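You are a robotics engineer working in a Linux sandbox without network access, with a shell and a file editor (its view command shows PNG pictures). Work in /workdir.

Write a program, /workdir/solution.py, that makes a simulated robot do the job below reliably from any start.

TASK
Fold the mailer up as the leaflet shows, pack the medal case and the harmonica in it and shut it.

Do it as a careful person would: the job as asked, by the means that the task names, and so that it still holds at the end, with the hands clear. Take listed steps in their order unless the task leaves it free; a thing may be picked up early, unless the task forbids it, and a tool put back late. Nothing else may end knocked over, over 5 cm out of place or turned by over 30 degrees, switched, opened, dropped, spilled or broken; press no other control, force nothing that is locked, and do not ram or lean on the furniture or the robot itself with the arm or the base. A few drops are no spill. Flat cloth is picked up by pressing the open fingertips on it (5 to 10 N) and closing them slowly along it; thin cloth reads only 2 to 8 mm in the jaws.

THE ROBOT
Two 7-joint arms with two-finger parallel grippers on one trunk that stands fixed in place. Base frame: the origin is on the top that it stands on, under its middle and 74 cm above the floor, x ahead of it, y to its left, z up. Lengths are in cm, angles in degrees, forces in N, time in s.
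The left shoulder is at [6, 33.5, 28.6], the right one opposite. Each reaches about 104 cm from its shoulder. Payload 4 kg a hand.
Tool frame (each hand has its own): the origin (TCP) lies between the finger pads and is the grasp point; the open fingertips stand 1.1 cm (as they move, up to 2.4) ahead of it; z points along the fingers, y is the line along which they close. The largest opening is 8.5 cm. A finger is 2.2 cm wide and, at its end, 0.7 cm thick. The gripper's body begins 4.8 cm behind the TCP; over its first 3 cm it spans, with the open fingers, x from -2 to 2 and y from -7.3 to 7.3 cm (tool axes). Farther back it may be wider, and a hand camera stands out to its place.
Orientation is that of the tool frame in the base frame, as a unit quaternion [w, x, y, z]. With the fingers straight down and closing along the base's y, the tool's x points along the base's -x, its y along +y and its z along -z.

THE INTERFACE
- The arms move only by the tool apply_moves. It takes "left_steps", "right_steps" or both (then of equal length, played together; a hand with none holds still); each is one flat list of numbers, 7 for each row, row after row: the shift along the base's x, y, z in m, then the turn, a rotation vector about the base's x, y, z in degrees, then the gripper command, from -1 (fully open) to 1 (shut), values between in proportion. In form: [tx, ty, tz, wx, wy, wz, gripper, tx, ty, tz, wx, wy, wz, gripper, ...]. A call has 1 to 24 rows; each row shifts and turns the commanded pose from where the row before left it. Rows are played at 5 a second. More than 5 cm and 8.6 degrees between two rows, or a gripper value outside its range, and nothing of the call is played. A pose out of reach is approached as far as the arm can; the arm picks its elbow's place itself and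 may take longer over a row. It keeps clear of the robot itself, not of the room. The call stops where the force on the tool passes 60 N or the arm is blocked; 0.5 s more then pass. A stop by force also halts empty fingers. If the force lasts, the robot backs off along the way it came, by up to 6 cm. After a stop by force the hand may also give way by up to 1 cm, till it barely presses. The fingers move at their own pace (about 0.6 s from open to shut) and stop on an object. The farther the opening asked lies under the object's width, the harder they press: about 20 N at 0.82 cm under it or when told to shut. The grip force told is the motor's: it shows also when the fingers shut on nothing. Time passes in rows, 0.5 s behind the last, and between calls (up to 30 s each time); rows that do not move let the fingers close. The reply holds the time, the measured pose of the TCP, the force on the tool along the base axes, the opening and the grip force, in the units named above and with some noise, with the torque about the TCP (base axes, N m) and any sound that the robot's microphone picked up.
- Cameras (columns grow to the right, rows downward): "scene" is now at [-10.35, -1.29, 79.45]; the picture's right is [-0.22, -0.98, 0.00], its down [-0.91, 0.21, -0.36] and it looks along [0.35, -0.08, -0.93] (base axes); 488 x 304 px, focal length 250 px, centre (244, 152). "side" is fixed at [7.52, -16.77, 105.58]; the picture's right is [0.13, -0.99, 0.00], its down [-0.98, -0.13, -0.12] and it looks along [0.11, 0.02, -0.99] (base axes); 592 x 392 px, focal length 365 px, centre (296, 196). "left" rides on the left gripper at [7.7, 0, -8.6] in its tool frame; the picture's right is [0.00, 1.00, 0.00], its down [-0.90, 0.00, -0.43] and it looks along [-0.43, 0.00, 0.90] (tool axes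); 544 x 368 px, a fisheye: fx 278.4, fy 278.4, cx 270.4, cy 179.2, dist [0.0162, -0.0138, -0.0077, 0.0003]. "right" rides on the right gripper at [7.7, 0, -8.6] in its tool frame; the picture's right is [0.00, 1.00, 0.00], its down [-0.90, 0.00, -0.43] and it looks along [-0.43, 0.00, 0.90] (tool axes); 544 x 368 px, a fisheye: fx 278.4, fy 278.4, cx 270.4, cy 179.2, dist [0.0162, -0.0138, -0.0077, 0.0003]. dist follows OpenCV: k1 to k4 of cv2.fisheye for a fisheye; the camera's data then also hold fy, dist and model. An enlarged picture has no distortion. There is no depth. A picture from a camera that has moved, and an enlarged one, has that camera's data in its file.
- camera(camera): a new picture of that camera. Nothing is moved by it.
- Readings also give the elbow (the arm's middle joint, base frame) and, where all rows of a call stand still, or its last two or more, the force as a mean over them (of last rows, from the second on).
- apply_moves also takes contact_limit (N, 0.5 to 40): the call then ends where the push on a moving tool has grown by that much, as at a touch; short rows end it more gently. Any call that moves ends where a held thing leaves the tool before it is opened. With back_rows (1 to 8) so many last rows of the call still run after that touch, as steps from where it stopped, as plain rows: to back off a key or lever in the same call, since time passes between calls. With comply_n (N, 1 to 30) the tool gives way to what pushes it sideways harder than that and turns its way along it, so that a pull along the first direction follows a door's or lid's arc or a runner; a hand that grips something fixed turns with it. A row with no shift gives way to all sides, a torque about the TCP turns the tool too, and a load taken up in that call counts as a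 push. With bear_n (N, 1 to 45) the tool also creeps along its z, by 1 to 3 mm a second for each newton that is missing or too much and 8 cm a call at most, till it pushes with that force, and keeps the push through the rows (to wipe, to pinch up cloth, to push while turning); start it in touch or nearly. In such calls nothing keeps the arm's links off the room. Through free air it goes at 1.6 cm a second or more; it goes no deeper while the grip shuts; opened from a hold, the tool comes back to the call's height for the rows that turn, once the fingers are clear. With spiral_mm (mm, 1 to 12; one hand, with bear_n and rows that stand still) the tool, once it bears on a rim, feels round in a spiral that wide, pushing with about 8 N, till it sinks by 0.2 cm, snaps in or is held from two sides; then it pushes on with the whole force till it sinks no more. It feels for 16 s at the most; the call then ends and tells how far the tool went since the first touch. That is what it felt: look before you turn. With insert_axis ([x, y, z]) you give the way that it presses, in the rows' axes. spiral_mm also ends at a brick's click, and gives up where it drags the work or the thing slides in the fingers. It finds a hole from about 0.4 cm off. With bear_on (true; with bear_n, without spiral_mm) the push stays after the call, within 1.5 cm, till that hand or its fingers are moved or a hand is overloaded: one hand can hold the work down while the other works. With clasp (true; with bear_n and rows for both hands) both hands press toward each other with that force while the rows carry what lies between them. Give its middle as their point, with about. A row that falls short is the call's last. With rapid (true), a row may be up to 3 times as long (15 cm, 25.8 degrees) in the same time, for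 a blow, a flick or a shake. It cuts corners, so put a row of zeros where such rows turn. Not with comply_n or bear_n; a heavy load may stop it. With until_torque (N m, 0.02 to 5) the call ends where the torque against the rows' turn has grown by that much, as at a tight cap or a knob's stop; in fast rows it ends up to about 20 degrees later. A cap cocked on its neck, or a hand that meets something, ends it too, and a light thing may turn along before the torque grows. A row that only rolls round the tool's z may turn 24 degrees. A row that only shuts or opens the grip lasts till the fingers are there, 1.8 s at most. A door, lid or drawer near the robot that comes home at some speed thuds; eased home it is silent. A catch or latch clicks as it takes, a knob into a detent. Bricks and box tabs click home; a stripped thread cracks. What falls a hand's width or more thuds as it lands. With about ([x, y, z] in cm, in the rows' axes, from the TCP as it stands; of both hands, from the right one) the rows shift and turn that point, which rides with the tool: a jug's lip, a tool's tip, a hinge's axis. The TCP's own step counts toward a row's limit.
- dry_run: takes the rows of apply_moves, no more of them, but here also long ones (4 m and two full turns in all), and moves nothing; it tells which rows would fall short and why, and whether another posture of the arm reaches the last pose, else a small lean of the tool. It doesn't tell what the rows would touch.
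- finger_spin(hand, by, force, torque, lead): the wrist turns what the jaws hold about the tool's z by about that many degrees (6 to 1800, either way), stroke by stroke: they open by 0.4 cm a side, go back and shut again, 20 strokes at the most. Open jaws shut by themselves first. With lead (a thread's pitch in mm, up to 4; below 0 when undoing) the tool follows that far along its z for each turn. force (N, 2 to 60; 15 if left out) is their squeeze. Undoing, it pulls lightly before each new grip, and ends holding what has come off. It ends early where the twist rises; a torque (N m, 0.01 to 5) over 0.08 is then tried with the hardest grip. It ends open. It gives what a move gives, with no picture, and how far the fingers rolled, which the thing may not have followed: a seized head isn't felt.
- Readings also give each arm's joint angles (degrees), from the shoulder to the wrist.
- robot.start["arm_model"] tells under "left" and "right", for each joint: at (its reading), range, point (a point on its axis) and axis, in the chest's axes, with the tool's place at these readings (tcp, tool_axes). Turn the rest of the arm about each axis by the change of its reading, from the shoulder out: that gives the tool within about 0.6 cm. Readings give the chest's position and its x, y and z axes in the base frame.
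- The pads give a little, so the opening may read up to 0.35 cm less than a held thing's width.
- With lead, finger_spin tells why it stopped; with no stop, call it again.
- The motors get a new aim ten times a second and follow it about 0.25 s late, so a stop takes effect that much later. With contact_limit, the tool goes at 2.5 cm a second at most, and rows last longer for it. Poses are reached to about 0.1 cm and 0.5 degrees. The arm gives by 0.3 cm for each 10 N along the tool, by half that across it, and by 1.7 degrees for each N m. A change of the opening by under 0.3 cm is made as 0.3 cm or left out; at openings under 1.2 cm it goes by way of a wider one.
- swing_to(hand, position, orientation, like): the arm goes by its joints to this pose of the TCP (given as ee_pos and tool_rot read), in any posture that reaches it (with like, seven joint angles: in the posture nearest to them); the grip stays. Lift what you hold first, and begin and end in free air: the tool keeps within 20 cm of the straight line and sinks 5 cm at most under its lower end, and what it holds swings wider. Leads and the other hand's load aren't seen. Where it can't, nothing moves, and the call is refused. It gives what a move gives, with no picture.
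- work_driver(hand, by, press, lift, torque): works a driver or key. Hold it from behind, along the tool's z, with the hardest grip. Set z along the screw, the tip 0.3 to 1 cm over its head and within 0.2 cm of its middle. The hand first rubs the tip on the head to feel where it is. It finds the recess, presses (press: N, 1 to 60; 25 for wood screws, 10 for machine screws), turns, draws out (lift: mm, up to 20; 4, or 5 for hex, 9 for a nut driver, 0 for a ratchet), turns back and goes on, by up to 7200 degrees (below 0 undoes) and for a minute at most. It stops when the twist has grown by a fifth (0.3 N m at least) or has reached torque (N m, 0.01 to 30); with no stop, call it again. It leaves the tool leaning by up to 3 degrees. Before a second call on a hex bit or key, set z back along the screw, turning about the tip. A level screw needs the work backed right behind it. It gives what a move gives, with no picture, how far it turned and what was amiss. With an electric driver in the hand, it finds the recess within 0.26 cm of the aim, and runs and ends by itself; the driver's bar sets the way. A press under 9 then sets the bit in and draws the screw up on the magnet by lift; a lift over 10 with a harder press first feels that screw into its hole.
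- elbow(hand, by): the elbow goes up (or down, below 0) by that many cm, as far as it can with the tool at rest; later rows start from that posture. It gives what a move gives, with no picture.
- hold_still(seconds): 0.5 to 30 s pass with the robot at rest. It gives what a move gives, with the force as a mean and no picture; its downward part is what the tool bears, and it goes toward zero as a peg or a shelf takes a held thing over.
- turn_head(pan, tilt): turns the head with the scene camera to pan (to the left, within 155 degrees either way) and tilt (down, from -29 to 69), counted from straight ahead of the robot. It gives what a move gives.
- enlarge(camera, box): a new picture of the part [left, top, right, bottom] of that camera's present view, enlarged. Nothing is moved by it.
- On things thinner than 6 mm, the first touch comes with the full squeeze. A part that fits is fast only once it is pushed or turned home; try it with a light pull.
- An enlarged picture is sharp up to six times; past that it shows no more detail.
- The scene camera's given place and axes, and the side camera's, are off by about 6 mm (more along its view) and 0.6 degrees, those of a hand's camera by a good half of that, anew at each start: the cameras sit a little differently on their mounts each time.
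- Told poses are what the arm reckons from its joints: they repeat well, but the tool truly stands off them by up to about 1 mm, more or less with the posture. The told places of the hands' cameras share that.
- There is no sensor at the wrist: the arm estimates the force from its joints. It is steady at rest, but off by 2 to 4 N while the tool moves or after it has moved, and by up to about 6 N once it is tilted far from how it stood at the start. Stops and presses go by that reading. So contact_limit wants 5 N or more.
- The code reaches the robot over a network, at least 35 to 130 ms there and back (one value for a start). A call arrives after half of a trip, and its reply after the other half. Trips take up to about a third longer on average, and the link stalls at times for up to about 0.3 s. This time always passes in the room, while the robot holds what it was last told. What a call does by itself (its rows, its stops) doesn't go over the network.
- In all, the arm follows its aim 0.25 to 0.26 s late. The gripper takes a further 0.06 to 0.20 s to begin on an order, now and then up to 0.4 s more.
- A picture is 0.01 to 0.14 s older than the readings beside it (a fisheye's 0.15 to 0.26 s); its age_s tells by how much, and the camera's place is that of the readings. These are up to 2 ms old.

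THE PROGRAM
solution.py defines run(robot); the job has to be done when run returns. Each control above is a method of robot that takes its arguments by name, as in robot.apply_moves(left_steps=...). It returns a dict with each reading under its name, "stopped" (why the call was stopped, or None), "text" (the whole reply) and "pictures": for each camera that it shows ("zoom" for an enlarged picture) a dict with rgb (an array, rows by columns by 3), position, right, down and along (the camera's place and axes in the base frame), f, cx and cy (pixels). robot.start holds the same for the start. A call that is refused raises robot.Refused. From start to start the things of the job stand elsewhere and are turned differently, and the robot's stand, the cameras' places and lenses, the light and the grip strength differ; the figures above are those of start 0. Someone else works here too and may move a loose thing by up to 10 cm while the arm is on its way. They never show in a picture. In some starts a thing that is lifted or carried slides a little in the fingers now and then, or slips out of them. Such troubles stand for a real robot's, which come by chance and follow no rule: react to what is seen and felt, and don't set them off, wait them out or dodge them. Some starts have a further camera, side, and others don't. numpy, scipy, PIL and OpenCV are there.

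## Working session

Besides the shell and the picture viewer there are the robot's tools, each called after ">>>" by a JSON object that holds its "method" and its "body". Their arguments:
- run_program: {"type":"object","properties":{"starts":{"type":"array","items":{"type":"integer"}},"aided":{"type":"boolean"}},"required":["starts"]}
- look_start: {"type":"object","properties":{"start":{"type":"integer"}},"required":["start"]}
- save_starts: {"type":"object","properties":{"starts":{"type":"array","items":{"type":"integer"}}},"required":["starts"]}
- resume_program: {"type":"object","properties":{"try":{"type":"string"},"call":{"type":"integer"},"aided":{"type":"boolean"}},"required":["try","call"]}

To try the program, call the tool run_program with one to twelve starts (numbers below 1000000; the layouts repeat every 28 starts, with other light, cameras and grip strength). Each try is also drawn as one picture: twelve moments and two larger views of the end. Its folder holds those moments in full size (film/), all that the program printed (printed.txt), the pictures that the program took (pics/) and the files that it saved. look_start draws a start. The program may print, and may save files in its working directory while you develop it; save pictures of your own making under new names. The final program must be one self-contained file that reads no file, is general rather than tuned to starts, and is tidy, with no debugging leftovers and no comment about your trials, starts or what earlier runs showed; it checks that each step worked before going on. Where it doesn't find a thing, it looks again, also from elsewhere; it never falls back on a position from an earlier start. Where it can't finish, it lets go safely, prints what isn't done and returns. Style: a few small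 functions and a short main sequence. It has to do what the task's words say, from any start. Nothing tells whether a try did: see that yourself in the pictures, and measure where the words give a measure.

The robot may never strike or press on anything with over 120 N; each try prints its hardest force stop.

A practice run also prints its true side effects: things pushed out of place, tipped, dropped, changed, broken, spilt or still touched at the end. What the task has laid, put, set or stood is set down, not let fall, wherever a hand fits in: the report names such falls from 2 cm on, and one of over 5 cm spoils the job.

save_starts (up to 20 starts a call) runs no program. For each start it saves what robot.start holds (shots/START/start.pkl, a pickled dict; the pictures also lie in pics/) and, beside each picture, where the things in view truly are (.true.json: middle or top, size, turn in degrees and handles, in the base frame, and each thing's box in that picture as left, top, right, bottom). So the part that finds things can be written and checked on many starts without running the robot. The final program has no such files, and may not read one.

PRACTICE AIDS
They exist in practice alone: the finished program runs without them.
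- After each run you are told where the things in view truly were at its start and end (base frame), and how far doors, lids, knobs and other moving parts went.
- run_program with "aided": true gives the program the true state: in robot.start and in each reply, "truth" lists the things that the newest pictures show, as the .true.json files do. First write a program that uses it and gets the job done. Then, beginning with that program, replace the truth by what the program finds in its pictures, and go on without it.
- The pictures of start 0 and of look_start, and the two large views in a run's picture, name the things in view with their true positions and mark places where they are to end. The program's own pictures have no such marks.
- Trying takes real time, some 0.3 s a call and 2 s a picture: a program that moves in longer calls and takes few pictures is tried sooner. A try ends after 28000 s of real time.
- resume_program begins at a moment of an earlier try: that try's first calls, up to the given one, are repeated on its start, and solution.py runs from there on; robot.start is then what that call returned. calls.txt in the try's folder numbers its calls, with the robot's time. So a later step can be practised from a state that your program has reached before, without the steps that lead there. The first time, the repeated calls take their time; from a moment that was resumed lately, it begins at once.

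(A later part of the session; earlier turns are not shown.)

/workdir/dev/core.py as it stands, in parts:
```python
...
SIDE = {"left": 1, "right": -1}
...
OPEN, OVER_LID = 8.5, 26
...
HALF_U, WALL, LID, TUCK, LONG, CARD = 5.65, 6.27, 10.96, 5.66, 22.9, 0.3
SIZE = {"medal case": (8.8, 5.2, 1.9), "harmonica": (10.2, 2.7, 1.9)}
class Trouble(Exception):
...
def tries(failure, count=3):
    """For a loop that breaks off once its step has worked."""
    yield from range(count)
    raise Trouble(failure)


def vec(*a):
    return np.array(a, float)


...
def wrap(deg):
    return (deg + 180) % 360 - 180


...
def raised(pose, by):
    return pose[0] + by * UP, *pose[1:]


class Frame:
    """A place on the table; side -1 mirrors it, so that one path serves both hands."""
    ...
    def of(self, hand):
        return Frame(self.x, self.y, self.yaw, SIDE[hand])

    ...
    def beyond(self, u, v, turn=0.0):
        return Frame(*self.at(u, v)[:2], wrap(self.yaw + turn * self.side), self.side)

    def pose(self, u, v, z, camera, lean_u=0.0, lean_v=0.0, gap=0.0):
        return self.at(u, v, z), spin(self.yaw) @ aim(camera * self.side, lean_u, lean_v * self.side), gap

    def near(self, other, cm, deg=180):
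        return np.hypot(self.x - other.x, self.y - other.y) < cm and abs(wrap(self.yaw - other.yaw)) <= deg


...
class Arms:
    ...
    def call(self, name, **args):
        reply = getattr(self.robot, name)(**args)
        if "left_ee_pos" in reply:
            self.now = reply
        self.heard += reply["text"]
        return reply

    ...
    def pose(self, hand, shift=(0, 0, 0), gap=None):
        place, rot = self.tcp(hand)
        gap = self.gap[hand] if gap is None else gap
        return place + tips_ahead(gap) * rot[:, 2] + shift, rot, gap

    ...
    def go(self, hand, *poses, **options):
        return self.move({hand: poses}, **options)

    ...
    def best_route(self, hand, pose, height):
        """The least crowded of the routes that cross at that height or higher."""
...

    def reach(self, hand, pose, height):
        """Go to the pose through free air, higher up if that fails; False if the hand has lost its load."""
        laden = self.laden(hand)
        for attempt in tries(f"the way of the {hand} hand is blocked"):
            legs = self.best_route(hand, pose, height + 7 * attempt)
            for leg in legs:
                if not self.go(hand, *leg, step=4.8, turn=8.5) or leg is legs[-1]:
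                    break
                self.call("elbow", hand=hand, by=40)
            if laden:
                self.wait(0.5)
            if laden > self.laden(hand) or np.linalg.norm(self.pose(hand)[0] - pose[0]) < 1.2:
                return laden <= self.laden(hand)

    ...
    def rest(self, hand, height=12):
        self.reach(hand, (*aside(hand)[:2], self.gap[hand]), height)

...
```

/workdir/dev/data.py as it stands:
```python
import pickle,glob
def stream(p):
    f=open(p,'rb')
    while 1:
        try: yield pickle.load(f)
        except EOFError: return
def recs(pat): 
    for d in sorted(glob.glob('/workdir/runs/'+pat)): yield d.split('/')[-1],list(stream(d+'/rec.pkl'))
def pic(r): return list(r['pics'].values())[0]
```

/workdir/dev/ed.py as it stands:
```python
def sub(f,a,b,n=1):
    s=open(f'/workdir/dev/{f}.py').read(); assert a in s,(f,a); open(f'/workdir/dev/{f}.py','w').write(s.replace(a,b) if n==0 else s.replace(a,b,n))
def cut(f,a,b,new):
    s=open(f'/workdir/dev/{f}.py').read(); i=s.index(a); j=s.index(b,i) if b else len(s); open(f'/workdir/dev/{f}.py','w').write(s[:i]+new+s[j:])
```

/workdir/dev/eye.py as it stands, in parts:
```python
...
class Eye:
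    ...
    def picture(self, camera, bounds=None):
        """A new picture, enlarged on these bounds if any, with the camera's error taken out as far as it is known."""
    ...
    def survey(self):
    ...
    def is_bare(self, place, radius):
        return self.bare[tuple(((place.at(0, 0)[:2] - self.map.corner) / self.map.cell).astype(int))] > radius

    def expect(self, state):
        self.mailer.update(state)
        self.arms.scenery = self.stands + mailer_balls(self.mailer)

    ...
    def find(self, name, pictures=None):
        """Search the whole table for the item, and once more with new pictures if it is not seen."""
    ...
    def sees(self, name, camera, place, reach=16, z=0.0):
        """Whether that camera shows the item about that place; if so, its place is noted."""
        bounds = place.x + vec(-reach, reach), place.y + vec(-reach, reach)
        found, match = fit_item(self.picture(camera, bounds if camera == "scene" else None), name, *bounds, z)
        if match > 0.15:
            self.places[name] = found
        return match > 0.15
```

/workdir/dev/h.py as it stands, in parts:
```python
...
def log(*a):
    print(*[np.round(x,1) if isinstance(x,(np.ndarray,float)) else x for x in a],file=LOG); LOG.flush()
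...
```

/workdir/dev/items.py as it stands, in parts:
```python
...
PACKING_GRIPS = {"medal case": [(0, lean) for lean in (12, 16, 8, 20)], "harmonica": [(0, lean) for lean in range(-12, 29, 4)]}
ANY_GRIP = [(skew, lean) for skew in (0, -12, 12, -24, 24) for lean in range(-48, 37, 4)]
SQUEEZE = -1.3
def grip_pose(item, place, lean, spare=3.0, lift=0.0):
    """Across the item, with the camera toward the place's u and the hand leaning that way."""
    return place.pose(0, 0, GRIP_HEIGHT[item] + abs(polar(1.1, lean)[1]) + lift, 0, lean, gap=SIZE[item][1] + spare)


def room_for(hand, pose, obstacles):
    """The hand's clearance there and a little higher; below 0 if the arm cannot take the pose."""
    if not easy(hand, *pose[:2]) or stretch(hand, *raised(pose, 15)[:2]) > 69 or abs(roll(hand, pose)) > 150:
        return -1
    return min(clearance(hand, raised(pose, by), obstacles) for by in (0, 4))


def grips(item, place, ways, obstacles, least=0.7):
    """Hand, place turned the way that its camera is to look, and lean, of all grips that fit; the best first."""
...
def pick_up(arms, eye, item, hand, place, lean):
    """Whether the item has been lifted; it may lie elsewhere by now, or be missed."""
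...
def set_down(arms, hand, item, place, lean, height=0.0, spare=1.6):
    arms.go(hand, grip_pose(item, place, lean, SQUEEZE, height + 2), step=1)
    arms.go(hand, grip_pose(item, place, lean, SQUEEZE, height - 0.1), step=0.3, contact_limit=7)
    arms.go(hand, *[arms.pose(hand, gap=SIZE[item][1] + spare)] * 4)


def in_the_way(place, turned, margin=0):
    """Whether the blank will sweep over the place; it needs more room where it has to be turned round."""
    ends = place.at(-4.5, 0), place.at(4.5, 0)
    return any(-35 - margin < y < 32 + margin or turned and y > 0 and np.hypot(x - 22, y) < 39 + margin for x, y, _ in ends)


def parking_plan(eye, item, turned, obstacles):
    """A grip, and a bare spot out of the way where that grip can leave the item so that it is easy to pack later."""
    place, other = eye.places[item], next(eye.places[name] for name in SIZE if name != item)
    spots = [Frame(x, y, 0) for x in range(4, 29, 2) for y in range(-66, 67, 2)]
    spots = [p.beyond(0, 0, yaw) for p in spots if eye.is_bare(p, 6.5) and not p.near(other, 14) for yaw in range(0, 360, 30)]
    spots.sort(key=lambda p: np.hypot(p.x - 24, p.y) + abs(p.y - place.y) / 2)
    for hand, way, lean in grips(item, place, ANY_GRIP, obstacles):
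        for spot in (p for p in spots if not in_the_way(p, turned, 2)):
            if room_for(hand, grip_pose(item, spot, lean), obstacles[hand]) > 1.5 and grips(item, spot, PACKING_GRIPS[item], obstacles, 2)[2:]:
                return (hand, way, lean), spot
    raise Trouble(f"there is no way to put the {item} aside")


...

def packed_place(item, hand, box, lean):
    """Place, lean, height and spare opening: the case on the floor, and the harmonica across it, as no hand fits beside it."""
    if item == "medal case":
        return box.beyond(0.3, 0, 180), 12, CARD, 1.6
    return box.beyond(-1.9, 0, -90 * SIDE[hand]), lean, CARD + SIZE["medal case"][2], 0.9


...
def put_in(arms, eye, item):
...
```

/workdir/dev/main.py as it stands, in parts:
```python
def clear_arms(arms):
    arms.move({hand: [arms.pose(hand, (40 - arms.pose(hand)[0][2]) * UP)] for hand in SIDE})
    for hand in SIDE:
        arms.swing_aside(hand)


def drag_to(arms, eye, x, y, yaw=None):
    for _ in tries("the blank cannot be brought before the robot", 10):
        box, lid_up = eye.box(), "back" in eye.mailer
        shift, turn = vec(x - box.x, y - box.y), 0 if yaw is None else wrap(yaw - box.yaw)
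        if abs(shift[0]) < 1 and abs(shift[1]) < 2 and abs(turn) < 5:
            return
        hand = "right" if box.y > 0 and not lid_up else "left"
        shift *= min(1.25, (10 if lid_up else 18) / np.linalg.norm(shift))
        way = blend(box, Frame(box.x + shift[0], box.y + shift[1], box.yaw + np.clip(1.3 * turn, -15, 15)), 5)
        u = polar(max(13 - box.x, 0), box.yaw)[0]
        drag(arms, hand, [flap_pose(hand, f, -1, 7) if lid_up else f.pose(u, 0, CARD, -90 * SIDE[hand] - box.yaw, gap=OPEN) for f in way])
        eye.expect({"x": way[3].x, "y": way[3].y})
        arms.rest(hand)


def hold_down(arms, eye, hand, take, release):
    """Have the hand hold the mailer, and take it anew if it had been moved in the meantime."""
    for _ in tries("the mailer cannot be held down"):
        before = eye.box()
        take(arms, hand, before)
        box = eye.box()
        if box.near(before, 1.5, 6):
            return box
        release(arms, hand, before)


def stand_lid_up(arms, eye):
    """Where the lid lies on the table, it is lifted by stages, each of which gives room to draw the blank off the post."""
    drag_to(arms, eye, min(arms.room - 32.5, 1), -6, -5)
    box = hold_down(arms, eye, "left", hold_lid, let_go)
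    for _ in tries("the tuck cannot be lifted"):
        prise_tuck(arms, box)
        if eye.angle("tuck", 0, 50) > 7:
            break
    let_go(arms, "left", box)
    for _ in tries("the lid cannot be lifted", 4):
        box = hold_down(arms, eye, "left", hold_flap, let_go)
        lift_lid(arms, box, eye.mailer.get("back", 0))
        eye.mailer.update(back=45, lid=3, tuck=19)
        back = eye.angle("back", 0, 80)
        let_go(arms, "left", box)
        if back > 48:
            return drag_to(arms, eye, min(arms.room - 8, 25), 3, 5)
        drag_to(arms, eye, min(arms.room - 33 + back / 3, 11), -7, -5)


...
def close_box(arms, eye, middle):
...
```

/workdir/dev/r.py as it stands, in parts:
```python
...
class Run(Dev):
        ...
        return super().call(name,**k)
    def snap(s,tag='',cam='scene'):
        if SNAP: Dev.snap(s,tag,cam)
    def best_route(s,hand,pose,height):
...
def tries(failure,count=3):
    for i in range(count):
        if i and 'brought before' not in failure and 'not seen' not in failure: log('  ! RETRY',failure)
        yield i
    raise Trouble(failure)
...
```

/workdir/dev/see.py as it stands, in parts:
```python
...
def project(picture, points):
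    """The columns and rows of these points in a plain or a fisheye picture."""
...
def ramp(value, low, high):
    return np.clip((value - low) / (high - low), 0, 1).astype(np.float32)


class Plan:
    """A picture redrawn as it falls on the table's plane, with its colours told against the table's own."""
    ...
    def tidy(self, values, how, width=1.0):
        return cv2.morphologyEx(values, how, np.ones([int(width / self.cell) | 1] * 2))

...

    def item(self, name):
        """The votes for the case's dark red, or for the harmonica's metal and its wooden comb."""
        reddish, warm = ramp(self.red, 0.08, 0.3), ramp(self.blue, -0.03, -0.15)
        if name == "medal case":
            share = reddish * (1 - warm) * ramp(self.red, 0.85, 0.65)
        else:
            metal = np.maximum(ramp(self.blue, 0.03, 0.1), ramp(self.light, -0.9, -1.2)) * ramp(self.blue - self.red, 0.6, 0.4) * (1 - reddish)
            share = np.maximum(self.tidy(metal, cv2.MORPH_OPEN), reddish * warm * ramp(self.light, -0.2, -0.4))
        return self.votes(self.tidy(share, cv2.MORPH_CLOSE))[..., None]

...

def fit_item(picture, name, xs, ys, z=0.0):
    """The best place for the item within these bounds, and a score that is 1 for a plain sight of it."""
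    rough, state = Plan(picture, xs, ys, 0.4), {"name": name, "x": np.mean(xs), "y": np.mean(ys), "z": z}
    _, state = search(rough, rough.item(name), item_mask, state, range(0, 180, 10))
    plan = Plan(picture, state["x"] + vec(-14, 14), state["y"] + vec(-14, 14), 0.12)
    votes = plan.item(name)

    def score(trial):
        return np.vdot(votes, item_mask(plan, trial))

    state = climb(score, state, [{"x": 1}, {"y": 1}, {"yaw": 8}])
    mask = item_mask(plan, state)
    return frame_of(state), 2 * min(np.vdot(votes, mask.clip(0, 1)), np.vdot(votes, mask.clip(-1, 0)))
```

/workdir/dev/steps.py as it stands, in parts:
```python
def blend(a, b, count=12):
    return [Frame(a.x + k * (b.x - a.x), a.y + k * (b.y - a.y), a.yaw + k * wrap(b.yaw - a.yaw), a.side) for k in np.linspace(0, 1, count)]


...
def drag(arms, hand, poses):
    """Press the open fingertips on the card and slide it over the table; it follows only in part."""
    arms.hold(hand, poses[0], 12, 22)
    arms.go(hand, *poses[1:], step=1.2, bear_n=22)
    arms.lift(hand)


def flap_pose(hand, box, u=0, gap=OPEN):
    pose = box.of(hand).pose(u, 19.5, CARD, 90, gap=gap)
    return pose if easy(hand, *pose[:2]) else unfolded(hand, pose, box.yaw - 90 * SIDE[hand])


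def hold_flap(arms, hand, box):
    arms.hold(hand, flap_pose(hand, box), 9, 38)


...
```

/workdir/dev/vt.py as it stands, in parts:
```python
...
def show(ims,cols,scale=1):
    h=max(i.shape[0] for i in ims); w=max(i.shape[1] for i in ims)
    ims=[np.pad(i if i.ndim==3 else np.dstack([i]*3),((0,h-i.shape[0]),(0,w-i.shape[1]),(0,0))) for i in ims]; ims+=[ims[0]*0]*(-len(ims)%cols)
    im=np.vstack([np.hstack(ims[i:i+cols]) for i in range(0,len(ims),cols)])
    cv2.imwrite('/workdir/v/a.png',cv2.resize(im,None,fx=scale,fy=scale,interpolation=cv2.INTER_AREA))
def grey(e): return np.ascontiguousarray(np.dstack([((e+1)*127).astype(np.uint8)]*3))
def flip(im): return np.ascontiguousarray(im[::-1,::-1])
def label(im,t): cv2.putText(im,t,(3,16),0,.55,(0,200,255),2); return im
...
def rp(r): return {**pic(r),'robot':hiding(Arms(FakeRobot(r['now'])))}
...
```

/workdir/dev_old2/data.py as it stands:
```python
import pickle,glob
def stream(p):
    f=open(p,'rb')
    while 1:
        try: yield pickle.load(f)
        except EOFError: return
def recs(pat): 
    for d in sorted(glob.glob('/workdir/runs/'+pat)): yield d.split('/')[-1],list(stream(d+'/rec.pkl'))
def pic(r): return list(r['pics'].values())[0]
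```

```bash
cd /workdir && grep -E "drag_to" runs/109_start13/log.txt | cut -c1-120; grep -vE "heard: click" runs/109_start47/log.txt | cut -c1-170 | tail -28;  grep -vE "heard: click" runs/109_start9/log.txt | cut -c1-170 | head -18
cat > /tmp/a.py <<'E'
exec(open('/workdir/dev/vt.py').read())
ims=[]
for nm,ns in (('109_start0',(52,54)),('109_start9',(60,))):
    R=list(stream(f'/workdir/runs/{nm}/rec.pkl'))
    for r in R:
        if r['n'] in ns and isinstance(r['tag'],list): ims.append(pic(r)['rgb'][...,::-1].copy())
show(ims,3,0.9)
E
python3 /tmp/a.py
```

```text
#99 t194 EYE drag_to x1 (3.2,-16.8,8.6) err(0.16,0.03,-0.4)
#113 t230 EYE drag_to x2 (1.3,-9.5,5.2) err(0.22,-0.03,0.2)
#127 t258 EYE drag_to x2 (1.2,-8.9,4.4) err(0.24,-0.01,0.4)
#141 t286 EYE drag_to x2 (1.2,-8.8,4.0) err(0.20,-0.06,-0.0)
#153 t312 EYE drag_to x2 (1.2,-8.7,4.0) err(0.20,-0.01,-0.0)
#165 t338 EYE drag_to x2 (1.2,-8.7,4.1) err(0.16,-0.01,0.1)
#176 t364 EYE drag_to x1 (1.2,-8.6,4.1) err(0.16,-0.03,0.1)
#187 t388 EYE drag_to x1 (1.1,-8.5,4.1) err(0.19,-0.08,0.1)
#198 t411 EYE drag_to x1 (1.1,-8.5,4.1) err(0.18,-0.10,0.1)
#209 t434 EYE drag_to x1 (1.1,-8.4,4.0) err(0.18,-0.03,-0.0)
Trouble: the blank cannot be brought before the robot ['run', 'do_job', 'g', 'stand_lid_up', 'g', 'drag_to', 'tries']
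#23 t39 EYE drag_to x1 (21.2,0.3,152.5) err(0.96,0.68,-0.5)
#34 t68 EYE drag_to x1 (20.7,0.3,152.5) err(0.89,0.70,-0.5)
#35 t68 drag_to box=(19.8,-0.4,153.0,0)
CAL err(-0.02,0.11,0.1) {'scene': [0.74, 0.84, 0.72, 0.43], 'left': [0.06, -0.1, -0.13, -0.14], 'right': [-0.49, 0.42, 0.94, -0.07]}
#81 t179 EYE bring_by_front_wall x1 (19.7,-0.5,152.9) err(0.06,0.11,-0.1) front=90/89
#89 t206 EYE bring_by_front_wall x1 (22.6,3.9,16.0) err(-0.02,0.09,0.0) front=46/46
#90 t206 bring_by_front_wall FW=46 box=(22.6,3.8,16.0,0)
#106 t259 EYE raise_walls x1 (22.9,4.0,15.3) err(-0.02,0.11,0.3) front=84/87
#119 t308 EYE raise_walls x1 (22.7,3.9,15.8) err(0.02,0.04,0.8) back=88/88
#125 t322 raise_walls BW=88 FW=86 LBE=-10 LFE=-9 D=10 RBE=-10 RFE=-9 RIW=1 RWT=-1 TF=1 box=(22.7,3.9,15.0,0)
#141 t=373 r[30.6, -10.6, 8.6] F[0, -2, 0] g0.0 j-55,90,-82,128,51,39,145 sw86 e29,-68,29
#145 t383 EYE build_side x1 (22.7,3.9,15.8) err(0.02,0.10,0.8) right back ear=95/93
#158 t427 EYE build_side x1 (22.7,3.9,15.5) err(-0.02,0.10,0.5) right front ear=93/91
#171 t463 EYE build_side x1 (22.5,4.1,15.7) err(-0.07,0.12,0.7) right inner=23/23
#207 t524 build_side FW=88 LFE=-8 LWT=1 D=7 RBE=90 RFE=90 RIW=98 ROW=90 RWT=81 box=(22.6,4.0,15.0,0)
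#224 t560 hold_wall RWT=82 box=(21.4,-2.9,-15.0,0) rF[2,-4,33]g0.9
#238 t607 EYE build_side x1 (21.4,-2.7,-14.5) err(0.03,0.12,0.5) left back ear=96/92
#251 t650 EYE build_side x1 (21.5,-2.7,-14.5) err(0.07,0.14,0.5) left front ear=94/90
#264 t686 EYE build_side x1 (21.3,-2.8,-14.7) err(0.02,0.06,0.3) left inner=22/23
#301 t748 build_side BW=89 FW=91 LBE=90 LFE=90 LIW=93 LDW=-1 LOW=90 LWT=87 D=5 RIW=92 RWT=88 box=(21.4,-2.8,-15.0,0)
#312 t766 build_sides D=7 RWT=87 box=(21.5,-0.2,-1.0,0)
#312 t766 packing_grip 
#317 t=781 l[17.7, -38.5, 8.0] F[1, 1, 0] g8.2 j70,59,-11,55,-6,53,-130 sw11 e19,-1,51 left hand OOR: row 16 (row 16: the arm would meet the robot's body; short by 3.5 cm
  ! RETRY the way of the left hand is blocked
#320 t=787 l[17.7, -38.5, 8.3] F[0, -1, 0] g8.2 j72,58,-5,55,-12,54,-126 sw7 e18,-1,51 left hand OOR: row 9 (row 9: the arm would meet the robot's body; short by 0.4 cm a
  ! RETRY the way of the left hand is blocked
#321 t=790 l[22.7, -30.3, 34.1] F[0, 0, 0] g8.2 j73,56,-1,7,-4,112,-134 sw14 e17,0,52 left hand OOR: row 10 (row 10: the arm is stretched; short by 0.2 cm and 6.0 degrees
Trouble: the way of the left hand is blocked ['run', 'do_job', 'g', 'put_in', 'pick_up', 'reach', 'tries']
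#4 t10 clear_arms box=(13.6,-1.1,-9.0,0) meda=(18.5,29.3,1.0,4.0,0) harm=(16.6,-34.7,1.0,-72.0,0)
#21 t42 FIND meda (18.6,29.4,4) err(0.05,0.14,0.5) z1.0 tilt0
#21 t42 FIND harm (16.4,-33.7,107) err(-0.20,1.02,-1.0) z1.0 tilt0
room 44.5 stands 738
#29 t63 SEES right True meda (18.4,29.4,6) err(-0.08,0.14,2.5) z1.0 tilt0
#45 t88 SEES right True meda (27.9,-41.7,2) err(-0.42,0.17,0.9) z1.0 tilt0
  ! RETRY the medal case is not put aside
#49 t94 packing_grip meda=(28.3,-41.9,1.0,1.0,0)
#54 t104 SEES right True harm (16.4,-34.5,107) err(-0.20,0.16,-1.0) z1.0 tilt0
#60 t111 SEES right False harm (16.4,-34.5,107) err(-0.10,0.56,-9.0) z1.0 tilt0
#78 t148 FIND harm (16.3,-34.0,114) err(-0.16,1.09,-2.0) z1.0 tilt0
  ! RETRY the harmonica is not put aside
#83 t157 SEES right True harm (16.3,-34.9,116) err(-0.16,0.23,0.0) z1.0 tilt0
#97 t182 SEES right True harm (23.9,41.9,92) err(-0.12,0.07,2.0) z1.0 tilt0
  ! RETRY the harmonica is not put aside
#103 t194 packing_grip harm=(24.0,41.8,1.0,-90.0,0)
CAL err(0.01,-0.11,-0.2) {'scene': [-0.16, 0.91, 1.27, 0.15], 'left': [-0.12, -0.27, 0.06, 0.4], 'right': [0.17, -0.1, 0.8, -0.47]}
#133 t251 EYE drag_to x1 (13.6,-1.2,-9.2) err(0.01,-0.11,-0.2)
```

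View /workdir/v/a.png

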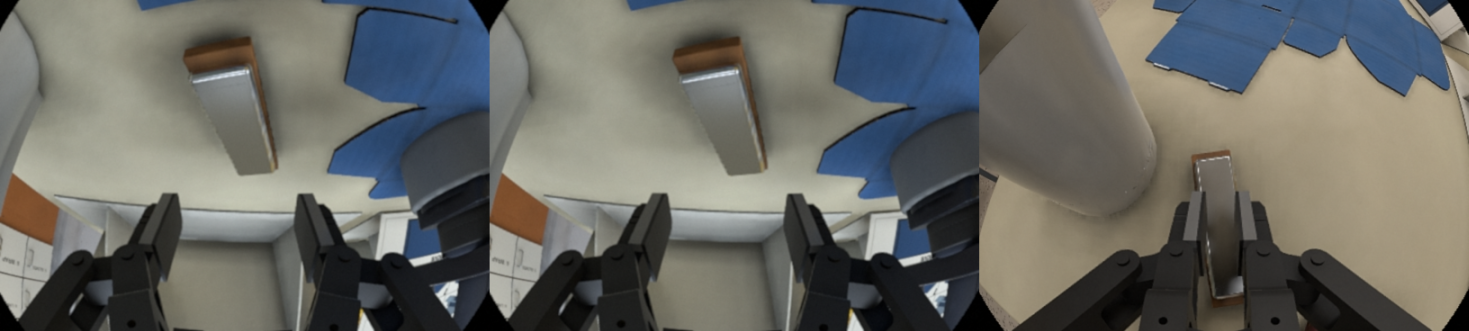

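```bash
cd /workdir && grep -l dry_run runs/*/calls.txt | head -3; grep -rhi "fall short\|dry" runs/*/log.txt runs/*/printed.txt 2>/dev/null | head -5 | cut -c1-400
cat > /tmp/a.py <<'E'
exec(open('/workdir/dev/vt.py').read())
ims=[]
import glob
L=[]
for d in sorted(glob.glob('/workdir/runs/*')):
    nm=d.split('/')[-1]
    if nm[:3] not in ('088','099','107','108','109','097','098'): continue
    for r in stream(d+'/rec.pkl'):
        cam=list(r['pics'])[0] if r['pics'] else None
        tag=r['tag']
        if cam in SIDE and ('harmonica' in str(tag) or 'sees' in tag) and 'harmonica' in r['T']:
            p=pic(r); c=r['T']['harmonica']['centre']
            if np.linalg.norm(p['position']-c)<25 and np.linalg.norm(p['position']-c)<np.linalg.norm(p['position']-r['T']['medal case']['centre']): L.append((nm,r))
print(len(L))
seen=set()
for nm,r in L:
    p=rp(r); t=r['T']['harmonica']; c=t['centre']; key=(nm,round(c[0]),round(c[1]),round(p['position'][2]))
    if key in seen: continue
    seen.add(key)
    z=c[2]-1
    f,m=fit_item(p,'harmonica',c[0]+vec(-16,16),c[1]+vec(-16,16),z)
    print(nm,r['n'],round(z,1),round(m,2),np.round([f.x-c[0],f.y-c[1],wrap(2*(f.yaw-t['yaw']))/2],1))
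    P=Plan(p,c[0]+vec(-14,14),c[1]+vec(-14,14),.2); pts=np.dstack([P.x,P.y,0*P.x]); rgb=cv2.remap(p['rgb'],*project(p,pts),1)[...,::-1]
    ims+=[label(flip(rgb),f'{nm[:3]}_{nm[9:]} {m:.2f}'),flip(grey(P.item('harmonica')[...,0]))]
pickle.dump(L,open('/tmp/harm.pkl','wb'))
show(ims,10,1)
E
python3 /tmp/a.py
```

```text
runs/062_start14/calls.txt
23 right hand would fall short: row 22, 23 (row 22: the arm would meet the robot's body; short by 0.7 cm and 0.0 degrees; no clear posture reaches the last pose from here; it does with the tool turned by [30.0, 0.0, 0.0] degrees about the base axes)
22 right hand would fall short: row 19, 20, 21, 22 (row 19: the arm would meet the robot's body; short by 1.0 cm and 0.0 degrees; no clear posture reaches the last pose from here)
22 right hand would fall short: row 16, 17, 18, 19, 20, 21, 22 (row 16: the arm would meet the robot's body; short by 0.6 cm and 0.0 degrees; no clear posture reaches the last pose from here)
36
088_start118 43 0.0 0.63 [0.  0.6 0.6]
088_start149 35 0.0 0.57 [-0.4  0.2  0. ]
088_start179 43 0.0 0.72 [0.5 0.4 1. ]
088_start241 35 0.0 0.82 [ 0.  -0.3 -0. ]
088_start270 39 0.0 0.76 [-0.5  0.3  0. ]
088_start302 43 0.0 0.82 [ 0.2 -0.3  0.5]
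088_start332 39 0.0 0.64 [ 0.4 -0.8  0.5]
088_start362 35 0.0 0.67 [-0.3  0.  -0.5]
088_start391 43 0.0 0.69 [ 0.1  0.3 -0.5]
088_start58 39 0.0 0.86 [ 0.1 -0.2 -1.5]
088_start88 43 0.0 0.85 [ 0.6  0.5 -0. ]
099_start19 353 0.0 0.79 [-0.5  0.3 -1. ]
099_start19 365 7.1 0.44 [-0.1  0.   0. ]
107_start2 515 0.0 0.05 [ 3.3 -2.3  1.5]
107_start2 554 7.2 0.25 [ -1.    0.2 -13. ]
108_start13 48 0.0 0.66 [0.6 0.2 0.5]
108_start13 62 0.0 0.63 [ 0.6 -0.6  0.5]
109_start0 52 0.0 -0.37 [0.8 0.2 3.6]
109_start0 79 0.0 -0.21 [0.7 0.3 2.8]
109_start13 47 0.0 0.67 [ 0.6  0.2 -0.5]
109_start13 61 0.0 0.62 [ 0.5 -0.5 -0. ]
109_start9 54 0.0 0.45 [-0.1  0.1  0.1]
109_start9 60 0.0 -0.09 [ 1.5  1.5 37. ]
109_start9 83 0.0 0.48 [-0.3  0.6  0. ]
109_start9 97 0.0 0.65 [-0.1  0.1  1.9]
```

View /workdir/v/a.png

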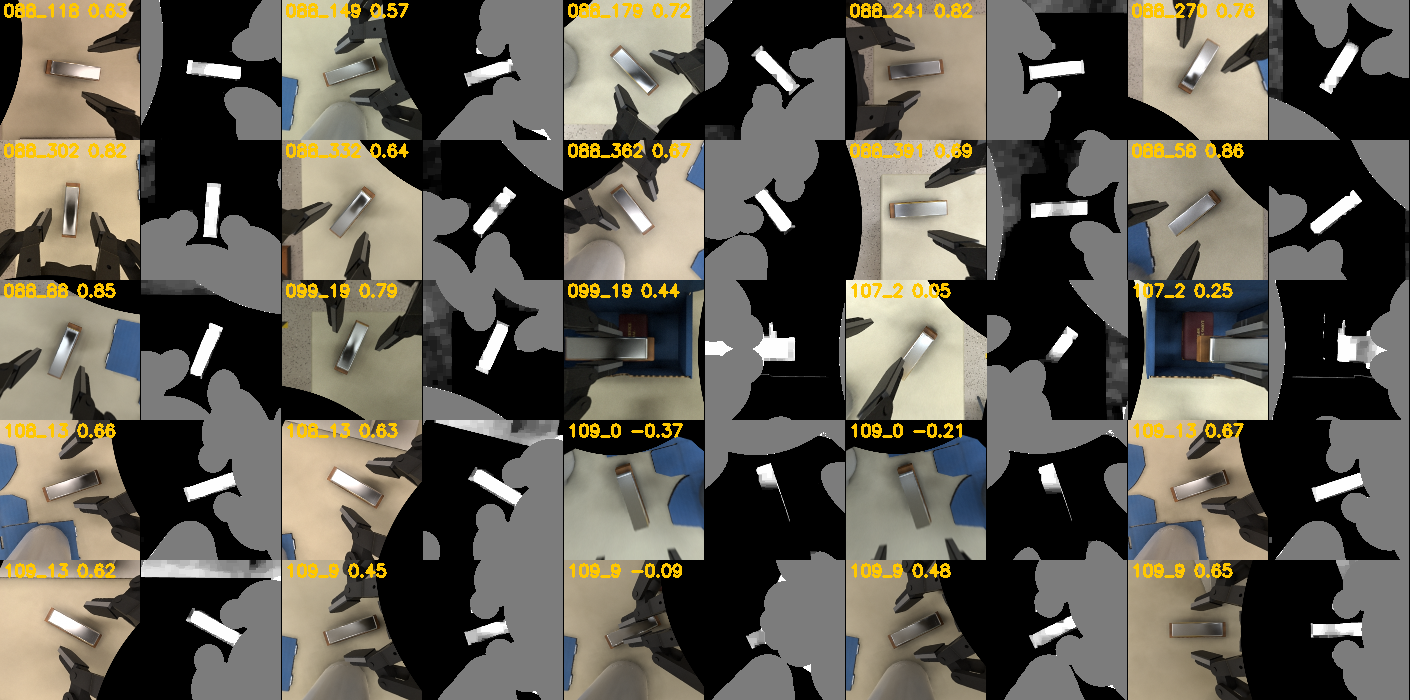

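```bash
cd /workdir && python3 - <<'E'
exec(open('/workdir/dev/ed.py').read())
sub('see',"""            metal = np.maximum(ramp(self.blue, 0.03, 0.1), ramp(self.light, -0.9, -1.2)) * ramp(self.blue - self.red, 0.6, 0.4) * (1 - reddish)
""","""            dull = 0.7 * ramp(self.tidy(self.light, cv2.MORPH_BLACKHAT, 6), 0.08, 0.22)
            metal = np.max([ramp(self.blue, 0.03, 0.1), ramp(self.light, -0.9, -1.2), dull], axis=0) * ramp(self.blue - self.red, 0.6, 0.4) * (1 - reddish)
""")
E
cat > /tmp/a.py <<'E'
exec(open('/workdir/dev/vt.py').read())
ims=[]
L=pickle.load(open('/tmp/harm.pkl','rb'))
seen=set()
for nm,r in L:
    p=rp(r); t=r['T']['harmonica']; c=t['centre']; key=(nm,round(c[0]),round(c[1]),round(p['position'][2]))
    if key in seen: continue
    seen.add(key)
    z=c[2]-1
    f,m=fit_item(p,'harmonica',c[0]+vec(-16,16),c[1]+vec(-16,16),z)
    print(nm,r['n'],round(z,1),round(m,2),np.round([f.x-c[0],f.y-c[1],wrap(2*(f.yaw-t['yaw']))/2],1),end=' | ')
print()
for name,R in list(recs('088*'))+list(recs('108*'))+list(recs('109*')):
    ps=R[:3] if name[:3]=='088' else [r for r in R if isinstance(r['tag'],list)][:5]
    t=ps[-1]['T'].get('harmonica') or next(r['T']['harmonica'] for r in R if 'harmonica' in r['T']); c=t['centre']
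    out=[]
    for r in ps:
        f,m=fit_item(rp(r),'harmonica',(-12,44),(-76,76)); out.append(f"{m:.2f}{'*' if np.hypot(f.x-c[0],f.y-c[1])<3 else ' '}")
    print(name,*out)
E
python3 /tmp/a.py
```

```text
088_start118 43 0.0 0.49 [0.1 0.5 0. ] | 088_start149 35 0.0 0.23 [-0.4  0.1  1. ] | 088_start179 43 0.0 0.33 [0.2 0.1 0.5] | 088_start241 35 0.0 0.4 [ 0.  -0.3  0.4] | 088_start270 39 0.0 0.14 [-0.2  0.1  1. ] | 088_start302 43 0.0 0.2 [ 0.3 -0.3  0.9] | 088_start332 39 0.0 0.31 [ 0.2 -0.5  1. ] | 088_start362 35 0.0 0.24 [-0.6 -0.1  0. ] | 088_start391 43 0.0 0.48 [-0.1  0.2 -0.5] | 088_start58 39 0.0 0.24 [ 0.2 -0.3 -1. ] | 088_start88 43 0.0 0.23 [0.5 0.7 0. ] | 099_start19 353 0.0 0.19 [-0.3  0.2 -1. ] | 099_start19 365 7.1 0.43 [ 0.1  0.  -1.4] | 107_start2 515 0.0 0.26 [  1.8  -1.2 -22.4] | 107_start2 554 7.2 0.32 [ -0.9   0.1 -11.6] | 108_start13 48 0.0 0.25 [0.5 0.3 0.5] | 108_start13 62 0.0 0.4 [ 0.7 -0.5  0.5] | 109_start0 52 0.0 0.5 [ 0.3  0.5 -1.5] | 109_start0 79 0.0 0.54 [ 0.4  0.5 -1.5] | 109_start13 47 0.0 0.25 [ 0.5  0.3 -0.5] | 109_start13 61 0.0 0.31 [ 0.5 -0.5  0.5] | 109_start9 54 0.0 0.26 [-0.4  1.  -1. ] | 109_start9 60 0.0 0.06 [ 1.3  1.9 36. ] | 109_start9 83 0.0 0.16 [-0.4  1.2 -4.5] | 109_start9 97 0.0 0.39 [0.  0.5 1. ] | 
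088_start118 0.42* 0.70* -0.82 
088_start149 0.35* -0.18  0.47*
088_start179 0.14  0.10  0.56*
088_start209 0.45* -0.26  0.52*
088_start241 0.51* 0.17  0.01 
088_start270 -0.09  0.40* 0.00 
088_start302 0.45* 0.57* -0.16 
088_start332 0.18  0.52* -0.78 
088_start362 0.39* 0.50* -0.11 
088_start391 0.25* 0.24  0.19 
088_start58 0.08  -0.15  0.42*
088_start88 -0.16  0.28* -0.87 
108_start0 0.41* -0.02  -0.23  -0.56  -0.17 
108_start13 0.52* 0.40  0.62* -0.66  0.58*
108_start22 0.39* 0.60* 0.28  0.65* -0.12 
108_start3 0.67* 0.05  0.45* -0.13  -0.18 
109_start0 0.43* 0.01  -0.19  -0.56  -0.13 
109_start13 0.50* 0.39  0.61* -0.61  0.58*
109_start47 0.63* 0.49* 0.11  -0.18  -0.06 
109_start9 0.15* -0.26  0.53* -0.14  0.42*
```

```bash
cd /workdir && python3 - <<'E'
exec(open('/workdir/dev/ed.py').read())
sub('see','''    def item(self, name):
        """The votes for the case's dark red, or for the harmonica's metal and its wooden comb."""''','''    def item(self, name, dull):
        """The votes for the case's dark red, or for the harmonica's wooden comb and its metal, which may be dull with the table's image."""''')
sub('see',"""            dull = 0.7 * ramp(self.tidy(self.light, cv2.MORPH_BLACKHAT, 6), 0.08, 0.22)
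            metal = np.max([ramp(self.blue, 0.03, 0.1), ramp(self.light, -0.9, -1.2), dull], axis=0) * ramp(self.blue - self.red, 0.6, 0.4) * (1 - reddish)
""","""            dark = 0.7 * ramp(self.tidy(self.light, cv2.MORPH_BLACKHAT, 6), 0.08, 0.22) if dull else ramp(self.light, -0.9, -1.2)
            metal = np.maximum(ramp(self.blue, 0.03, 0.1), dark) * ramp(self.blue - self.red, 0.6, 0.4) * (1 - reddish)
""")
sub('see','def fit_item(picture, name, xs, ys, z=0.0):','def fit_item(picture, name, xs, ys, z=0.0, dull=False):')
sub('see','rough.item(name)','rough.item(name, dull)')
sub('see','plan.item(name)','plan.item(name, dull)')
cut('eye','        found, match = fit_item(self.picture(camera, bounds',None,'''        picture = self.picture(camera, bounds if camera == "scene" else None)
        for dull, enough in (False, 0.15), (True, 0.3):
            found, match = fit_item(picture, name, *bounds, z, dull)
            if match > enough:
                self.places[name] = found
                return True
        return False
''')
# drags
cut('main','def drag_to','def hold_down','''def drag_to(arms, eye, x, y):
    for _ in tries("the blank cannot be brought before the robot", 10):
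        box, lid_up = eye.box(), "back" in eye.mailer
        shift, hand = vec(x - box.x, y - box.y), "right" if box.y > 0 and not lid_up else "left"
        if abs(shift[0]) < 1 and abs(shift[1]) < 2:
            return
        shift *= min(1.25, (10 if lid_up else 18) / np.linalg.norm(shift))
        way = blend(box, Frame(box.x + shift[0], box.y + shift[1], box.yaw), 5)
        drag(arms, hand, drag_poses(hand, way, lid_up))
        eye.expect({"x": way[3].x, "y": way[3].y})
        arms.rest(hand)


''')
sub('main','1), -6, -5)','1), -6)')
sub('main','11), -7, -5)','11), -7)')
sub('main','25), 3, 5)','25), 3)')
sub('steps','def hold_flap(','''def drag_poses(hand, way, lid_up):
    """Where to press while the blank goes that way, clear of the post and of what stands up."""
    if not lid_up:
        ahead = max(14.5 - min(f.x for f in way), 0)
        return [Frame(f.x + ahead, f.y, 0).of(hand).pose(0, 0, CARD, -90, gap=OPEN) for f in way]
    if way[0].x < 6:
        return [flap_pose(hand, f, -1, 7) for f in way]
    return [Frame(f.x + max(7 - way[0].x, -3), f.y - 4.5, 0).pose(0, 0, CARD, -160, gap=OPEN) for f in way]


def hold_flap(''')
E
grep -n "dry_run" runs/062_start14/calls.txt | head -3 | cut -c1-300; grep -B2 -A3 "fall short" runs/062_start14/log.txt runs/062_start14/printed.txt 2>/dev/null | cut -c1-220 | head -30
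```

```text
13:13 32.2 s dry_run
15:15 33.6 s dry_run
17:17 34.9 s dry_run
runs/062_start14/log.txt-#11 t=31 r[22.0, 0.0, 21.9] F[-1, 0, 0] g0.0 j36,15,-35,104,10,64,-75 sw11
runs/062_start14/log.txt-#12 t=32 r[22.0, 0.0, 22.1] F[-1, 1, 0] g0.0 j35,15,-35,104,9,63,-74 sw11
runs/062_start14/log.txt:23 right hand would fall short: row 22, 23 (row 22: the arm would meet the robot's body; short by 0.7 cm and 0.0 degrees; no clear posture reaches the last pose from here; it does with the tool t
runs/062_start14/log.txt-#13 t=34 r[22.0, -0.0, 11.9] F[2, 1, 1] g0.0 j41,24,-31,115,17,45,-81 sw14
runs/062_start14/log.txt:22 right hand would fall short: row 19, 20, 21, 22 (row 19: the arm would meet the robot's body; short by 1.0 cm and 0.0 degrees; no clear posture reaches the last pose from here)
runs/062_start14/log.txt-#14 t=35 r[22.0, -0.0, 2.0] F[2, -1, -1] g0.0 j49,36,-21,120,26,28,-89 sw13
runs/062_start14/log.txt:22 right hand would fall short: row 16, 17, 18, 19, 20, 21, 22 (row 16: the arm would meet the robot's body; short by 0.6 cm and 0.0 degrees; no clear posture reaches the last pose from here)
runs/062_start14/log.txt-#15 t=36 r[22.1, -0.0, 12.0] F[0, 0, -1] g0.0 j41,24,-31,115,17,45,-81 sw14
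runs/062_start14/log.txt-#16 t=38 r[22.0, 0.0, 20.0] F[-1, 0, 1] g0.0 j65,13,-26,116,37,58,-112 sw8
runs/062_start14/log.txt-#18 t=40 r[20.0, 0.0, 15.0] F[2, 0, 2] g0.0 j27,32,-34,102,-4,64,-56 sw19
```

```bash
cd /workdir && python3 - <<'E'
exec(open('/workdir/dev/ed.py').read())
sub('core','    def reach(self, hand, pose, height):','''    def can_reach(self, hand, pose):
        way = [p for leg in self.best_route(hand, raised(pose, 4), 9) for p in leg]
        rows, _ = self.rows({hand: way[::-len(way) // 22][::-1] + [pose]}, 400, 720, False)
        return "would fall short: row" not in self.call("dry_run", **{hand + "_steps": np.ravel(rows[hand]).tolist()})["text"]

    def reach(self, hand, pose, height):''')
cut('items','def parking_plan','def packed_place','''def within_reach(arms, item, choices):
    return (grip for grip in choices if arms.can_reach(grip[0], grip_pose(item, *grip[1:])))


def parking_plan(arms, eye, item, turned, obstacles):
    """A grip, and a bare spot out of the way where that grip can leave the item so that it is easy to pack later."""
    place, other = eye.places[item], next(eye.places[name] for name in SIZE if name != item)
    spots = [Frame(x, y, 0) for x in range(4, 29, 2) for y in range(-66, 67, 2)]
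    spots = [p.beyond(0, 0, yaw) for p in spots if eye.is_bare(p, 6.5) and not p.near(other, 14) for yaw in range(0, 360, 30)]
    spots = sorted((p for p in spots if not in_the_way(p, turned, 2)), key=lambda p: np.hypot(p.x - 24, p.y) + abs(p.y - place.y) / 2)
    for hand, way, lean in within_reach(arms, item, grips(item, place, ANY_GRIP, obstacles)):
        for spot in spots:
            pose = grip_pose(item, spot, lean)
            if room_for(hand, pose, obstacles[hand]) > 1.5 and grips(item, spot, PACKING_GRIPS[item], obstacles, 2)[2:] and arms.can_reach(hand, pose):
                return (hand, way, lean), spot
    raise Trouble(f"there is no way to put the {item} aside")


def packing_grip(arms, eye, item, turned=False):
    """Put the item aside, if need be, till it lies out of the way and fit to be packed; the grip for that."""
    for _ in tries(f"the {item} is not put aside", 6):
        obstacles = {hand: arms.obstacles(hand) for hand in SIDE}
        if not in_the_way(eye.places[item], turned):
            for grip in within_reach(arms, item, grips(item, eye.places[item], PACKING_GRIPS[item], obstacles)):
                return grip
        (hand, way, lean), spot = parking_plan(arms, eye, item, turned, obstacles)
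        if pick_up(arms, eye, item, hand, way, lean) and arms.reach(hand, grip_pose(item, spot, lean, SQUEEZE, 3), 4):
            set_down(arms, hand, item, spot, lean)
            arms.go(hand, grip_pose(item, spot, lean, lift=4), step=1)
            eye.places[item] = spot
        seen = eye.sees(item, hand, eye.places[item])
        arms.rest(hand, 9)
        if not seen:
            eye.find(item)


''')
sub('r',"    def snap(s,tag='',cam='scene'):\n        if SNAP","""    def can_reach(s,hand,pose):
        ok=super().can_reach(hand,pose)
        if not ok: log('  ! dry',hand,pose[0],s.heard[s.heard.rfind('would fall'):][:110])
        return ok
    def snap(s,tag='',cam='scene'):
        if SNAP""")
sub('r',"if i and 'brought before' not in failure and","if i>('put aside' in failure) and 'brought before' not in failure and")
E
cat > dev/x.py <<'E'
RESUME=('109_start47',312)
def do_job(arms,eye):
    for item in SIZE: put_in(arms,eye,item)
    close_box(arms,eye,Frame(21.5,0,0))
E
dev/mk model see eye items steps lid main r x
```

```text
(no output)
```

>>> {"method": "resume_program", "body": {"try": "109_start47", "call": 312, "aided": true}}

```text
start 47: the program ran to its end; ended at 792 s after 11 calls; force stops 0; side effects: none; picture: runs/110_start47/film.png
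truly, at the start (base frame, cm): mailer middle [20.2, -0.4, 0.2], turned 63.0 degrees; medal case middle [16.4, -39.7, 1.0], turned -122.0 degrees; mailer inside top [19.9, -0.2, 0.3], turned 63.0 degrees; harmonica middle [28.0, 41.8, 1.0], turned 156.0 degrees; mailer right inner wall middle [29.1, 16.8, 0.2], turned to 0.0 degrees (shut 90.0, open 0.0); mailer right wall top middle [27.5, 13.8, 0.2], turned to 0.0 degrees (shut 90.0, open 0.0); mailer right front ear middle [33.2, 5.8, 0.2], turned to -0.0 degrees (shut 90.0, open 0.0); mailer right outer wall middle [25.9, 10.7, 0.2], turned to -0.0 degrees (shut 90.0, open 0.0); mailer front wall middle [28.0, -4.4, 0.2], turned to 0.0 degrees (shut 90.0, open 0.0); mailer right back ear middle [17.8, 13.8, 0.2], turned to 0.0 degrees (shut 90.0, open 0.0); mailer left front ear middle [22.7, -14.6, 0.2], turned to -0.0 degrees (shut 90.0, open 0.0); mailer right lid wing middle [9.5, 16.9, 0.2], turned to 0.0 degrees (shut 90.0, open 0.0); mailer left outer wall middle [14.5, -11.6, 0.2], turned to -0.0 degrees (shut 90.0, open 0.0); mailer back wall middle [12.4, 3.6, 0.2], turned to -0.0 degrees (shut 90.0, open 0.0); mailer left wall top middle [12.9, -14.7, 0.2], turned to 0.0 degrees (shut 90.0, open 0.0); mailer left inner wall middle [11.4, -17.7, 0.2], turned to 0.0 degrees (shut 90.0, open 0.0)
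truly, at the end (base frame, cm): mailer middle [21.5, -0.2, 0.2], turned -91.0 degrees; medal case middle [16.4, -39.7, 1.0], turned -122.0 degrees; mailer inside top [21.9, -0.2, 0.3], turned -91.0 degrees; harmonica middle [28.0, 41.8, 1.0], turned 156.0 degrees; fan vane middle [-1.5, -66.3, 3.0], turned 90.0 degrees; fan vane middle [-1.5, -78.7, 3.0], turned -90.0 degrees; mailer right lid wing middle [26.5, -10.8, 12.0], turned to -0.2 degrees (shut 90.0, open 0.0); fan vane middle [-8.5, -66.3, 3.0], turned 90.0 degrees; vane holder middle [-8.5, -72.5, 1.3], turned 90.0 degrees; fan vane middle [-8.5, -78.7, 3.0], turned -90.0 degrees; mailer tuck flap middle [25.7, -0.2, 20.1], turned to 0.6 degrees (shut 90.0, open 0.0); mailer right wall top middle [21.3, -9.2, 6.5], turned to 86.9 degrees (shut 90.0, open 0.0); fan vane middle [-15.5, -66.3, 3.0], turned 90.0 degrees; fan vane middle [-15.5, -78.7, 3.0], turned -90.0 degrees; mailer right outer wall middle [21.3, -9.5, 3.3], turned to 89.6 degrees (shut 90.0, open 0.0); mailer lid middle [26.6, -0.2, 11.9], turned to 7.0 degrees (shut 90.0, open 0.0)
truly, parts that move: mailer right inner wall turns from 90 (shut) to 0 (open) degrees: 0 at the start, 0 to 109.4 on the way, 92.5 at the end; mailer right wall top turns from 90 (shut) to 0 (open) degrees: 0 at the start, -2.5 to 97.9 on the way, 86.9 at the end; mailer right front ear turns from 90 (shut) to 0 (open) degrees: -0 at the start, -21.4 to 155.9 on the way, 89.5 at the end; mailer right outer wall turns from 90 (shut) to 0 (open) degrees: -0 at the start, -0.1 to 90.5 on the way, 89.6 at the end; mailer front wall turns from 90 (shut) to 0 (open) degrees: 0 at the start, 0 to 145.8 on the way, 90.6 at the end; mailer right back ear turns from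 90 (shut) to 0 (open) degrees: 0 at the start, -24.1 to 156.6 on the way, 89.5 at the end; mailer left front ear turns from 90 (shut) to 0 (open) degrees: -0 at the start, -21.4 to 164.7 on the way, 90 at the end; mailer right lid wing turns from 90 (shut) to 0 (open) degrees: 0 at the start, -0.2 to 0 on the way, -0.2 at the end
```

```bash
cd /workdir; dev/lg | cut -c1-220; echo > dev/x.py; dev/mk model see eye items steps lid main r x
```

```text
#314 t769 packing_grip BW=89 FW=91 LBE=90 LFE=90 LIW=93 LDW=-1 LOW=90 LWT=87 D=7 RBE=90 RFE=90 RIW=92 ROW=90 RWT=87 TF=1 box=(21.5,-0.2,-1.0,0) meda=(16.4,-39.7,1.0,-122.0,0) harm=(28.0,41.8,1.0,156.0,0)
#319 t=782 l[17.7, -38.5, 8.1] F[1, 0, 0] g8.2 j70,59,-12,55,-6,54,-130 sw12 e19,-1,50 left hand OOR: row 16 (row 16: the arm would meet the robot's body; short by 3.5 cm and 0.0 degrees)
  ! RETRY the way of the left hand is blocked
#322 t=788 l[17.7, -38.5, 7.7] F[1, 0, 0] g8.2 j70,59,-9,55,-9,53,-128 sw10 e18,-1,50 left hand OOR: row 10 (row 10: the arm would meet the robot's body; short by 3.3 cm and 0.0 degrees)
  ! RETRY the way of the left hand is blocked
#323 t=792 l[22.8, -30.4, 34.2] F[0, 0, -1] g8.2 j72,58,-2,4,-3,114,-134 sw30 e17,-1,51 left hand OOR: row 11 (row 11: the arm is stretched; short by 0.2 cm and 7.0 degrees)
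Trouble: the way of the left hand is blocked ['run', 'do_job', 'g', 'put_in', 'pick_up', 'reach', 'tries']
```

```bash
cd /workdir
cat > dev/x.py <<'E'
def do_job(arms,eye):
    clear_arms(arms); eye.survey()
    ob={h:arms.obstacles(h) for h in SIDE}
    for g in grips('medal case',eye.places['medal case'],PACKING_GRIPS['medal case'],ob):
        arms.heard=''; p=grip_pose('medal case',*g[1:]); ok=arms.can_reach(g[0],p); log(g[0],g[1].yaw,g[2],ok,room_for(g[0],p,ob[g[0]]),arms.heard[:600])
E
dev/mk model see eye items steps lid main r x
```

```text
(no output)
```

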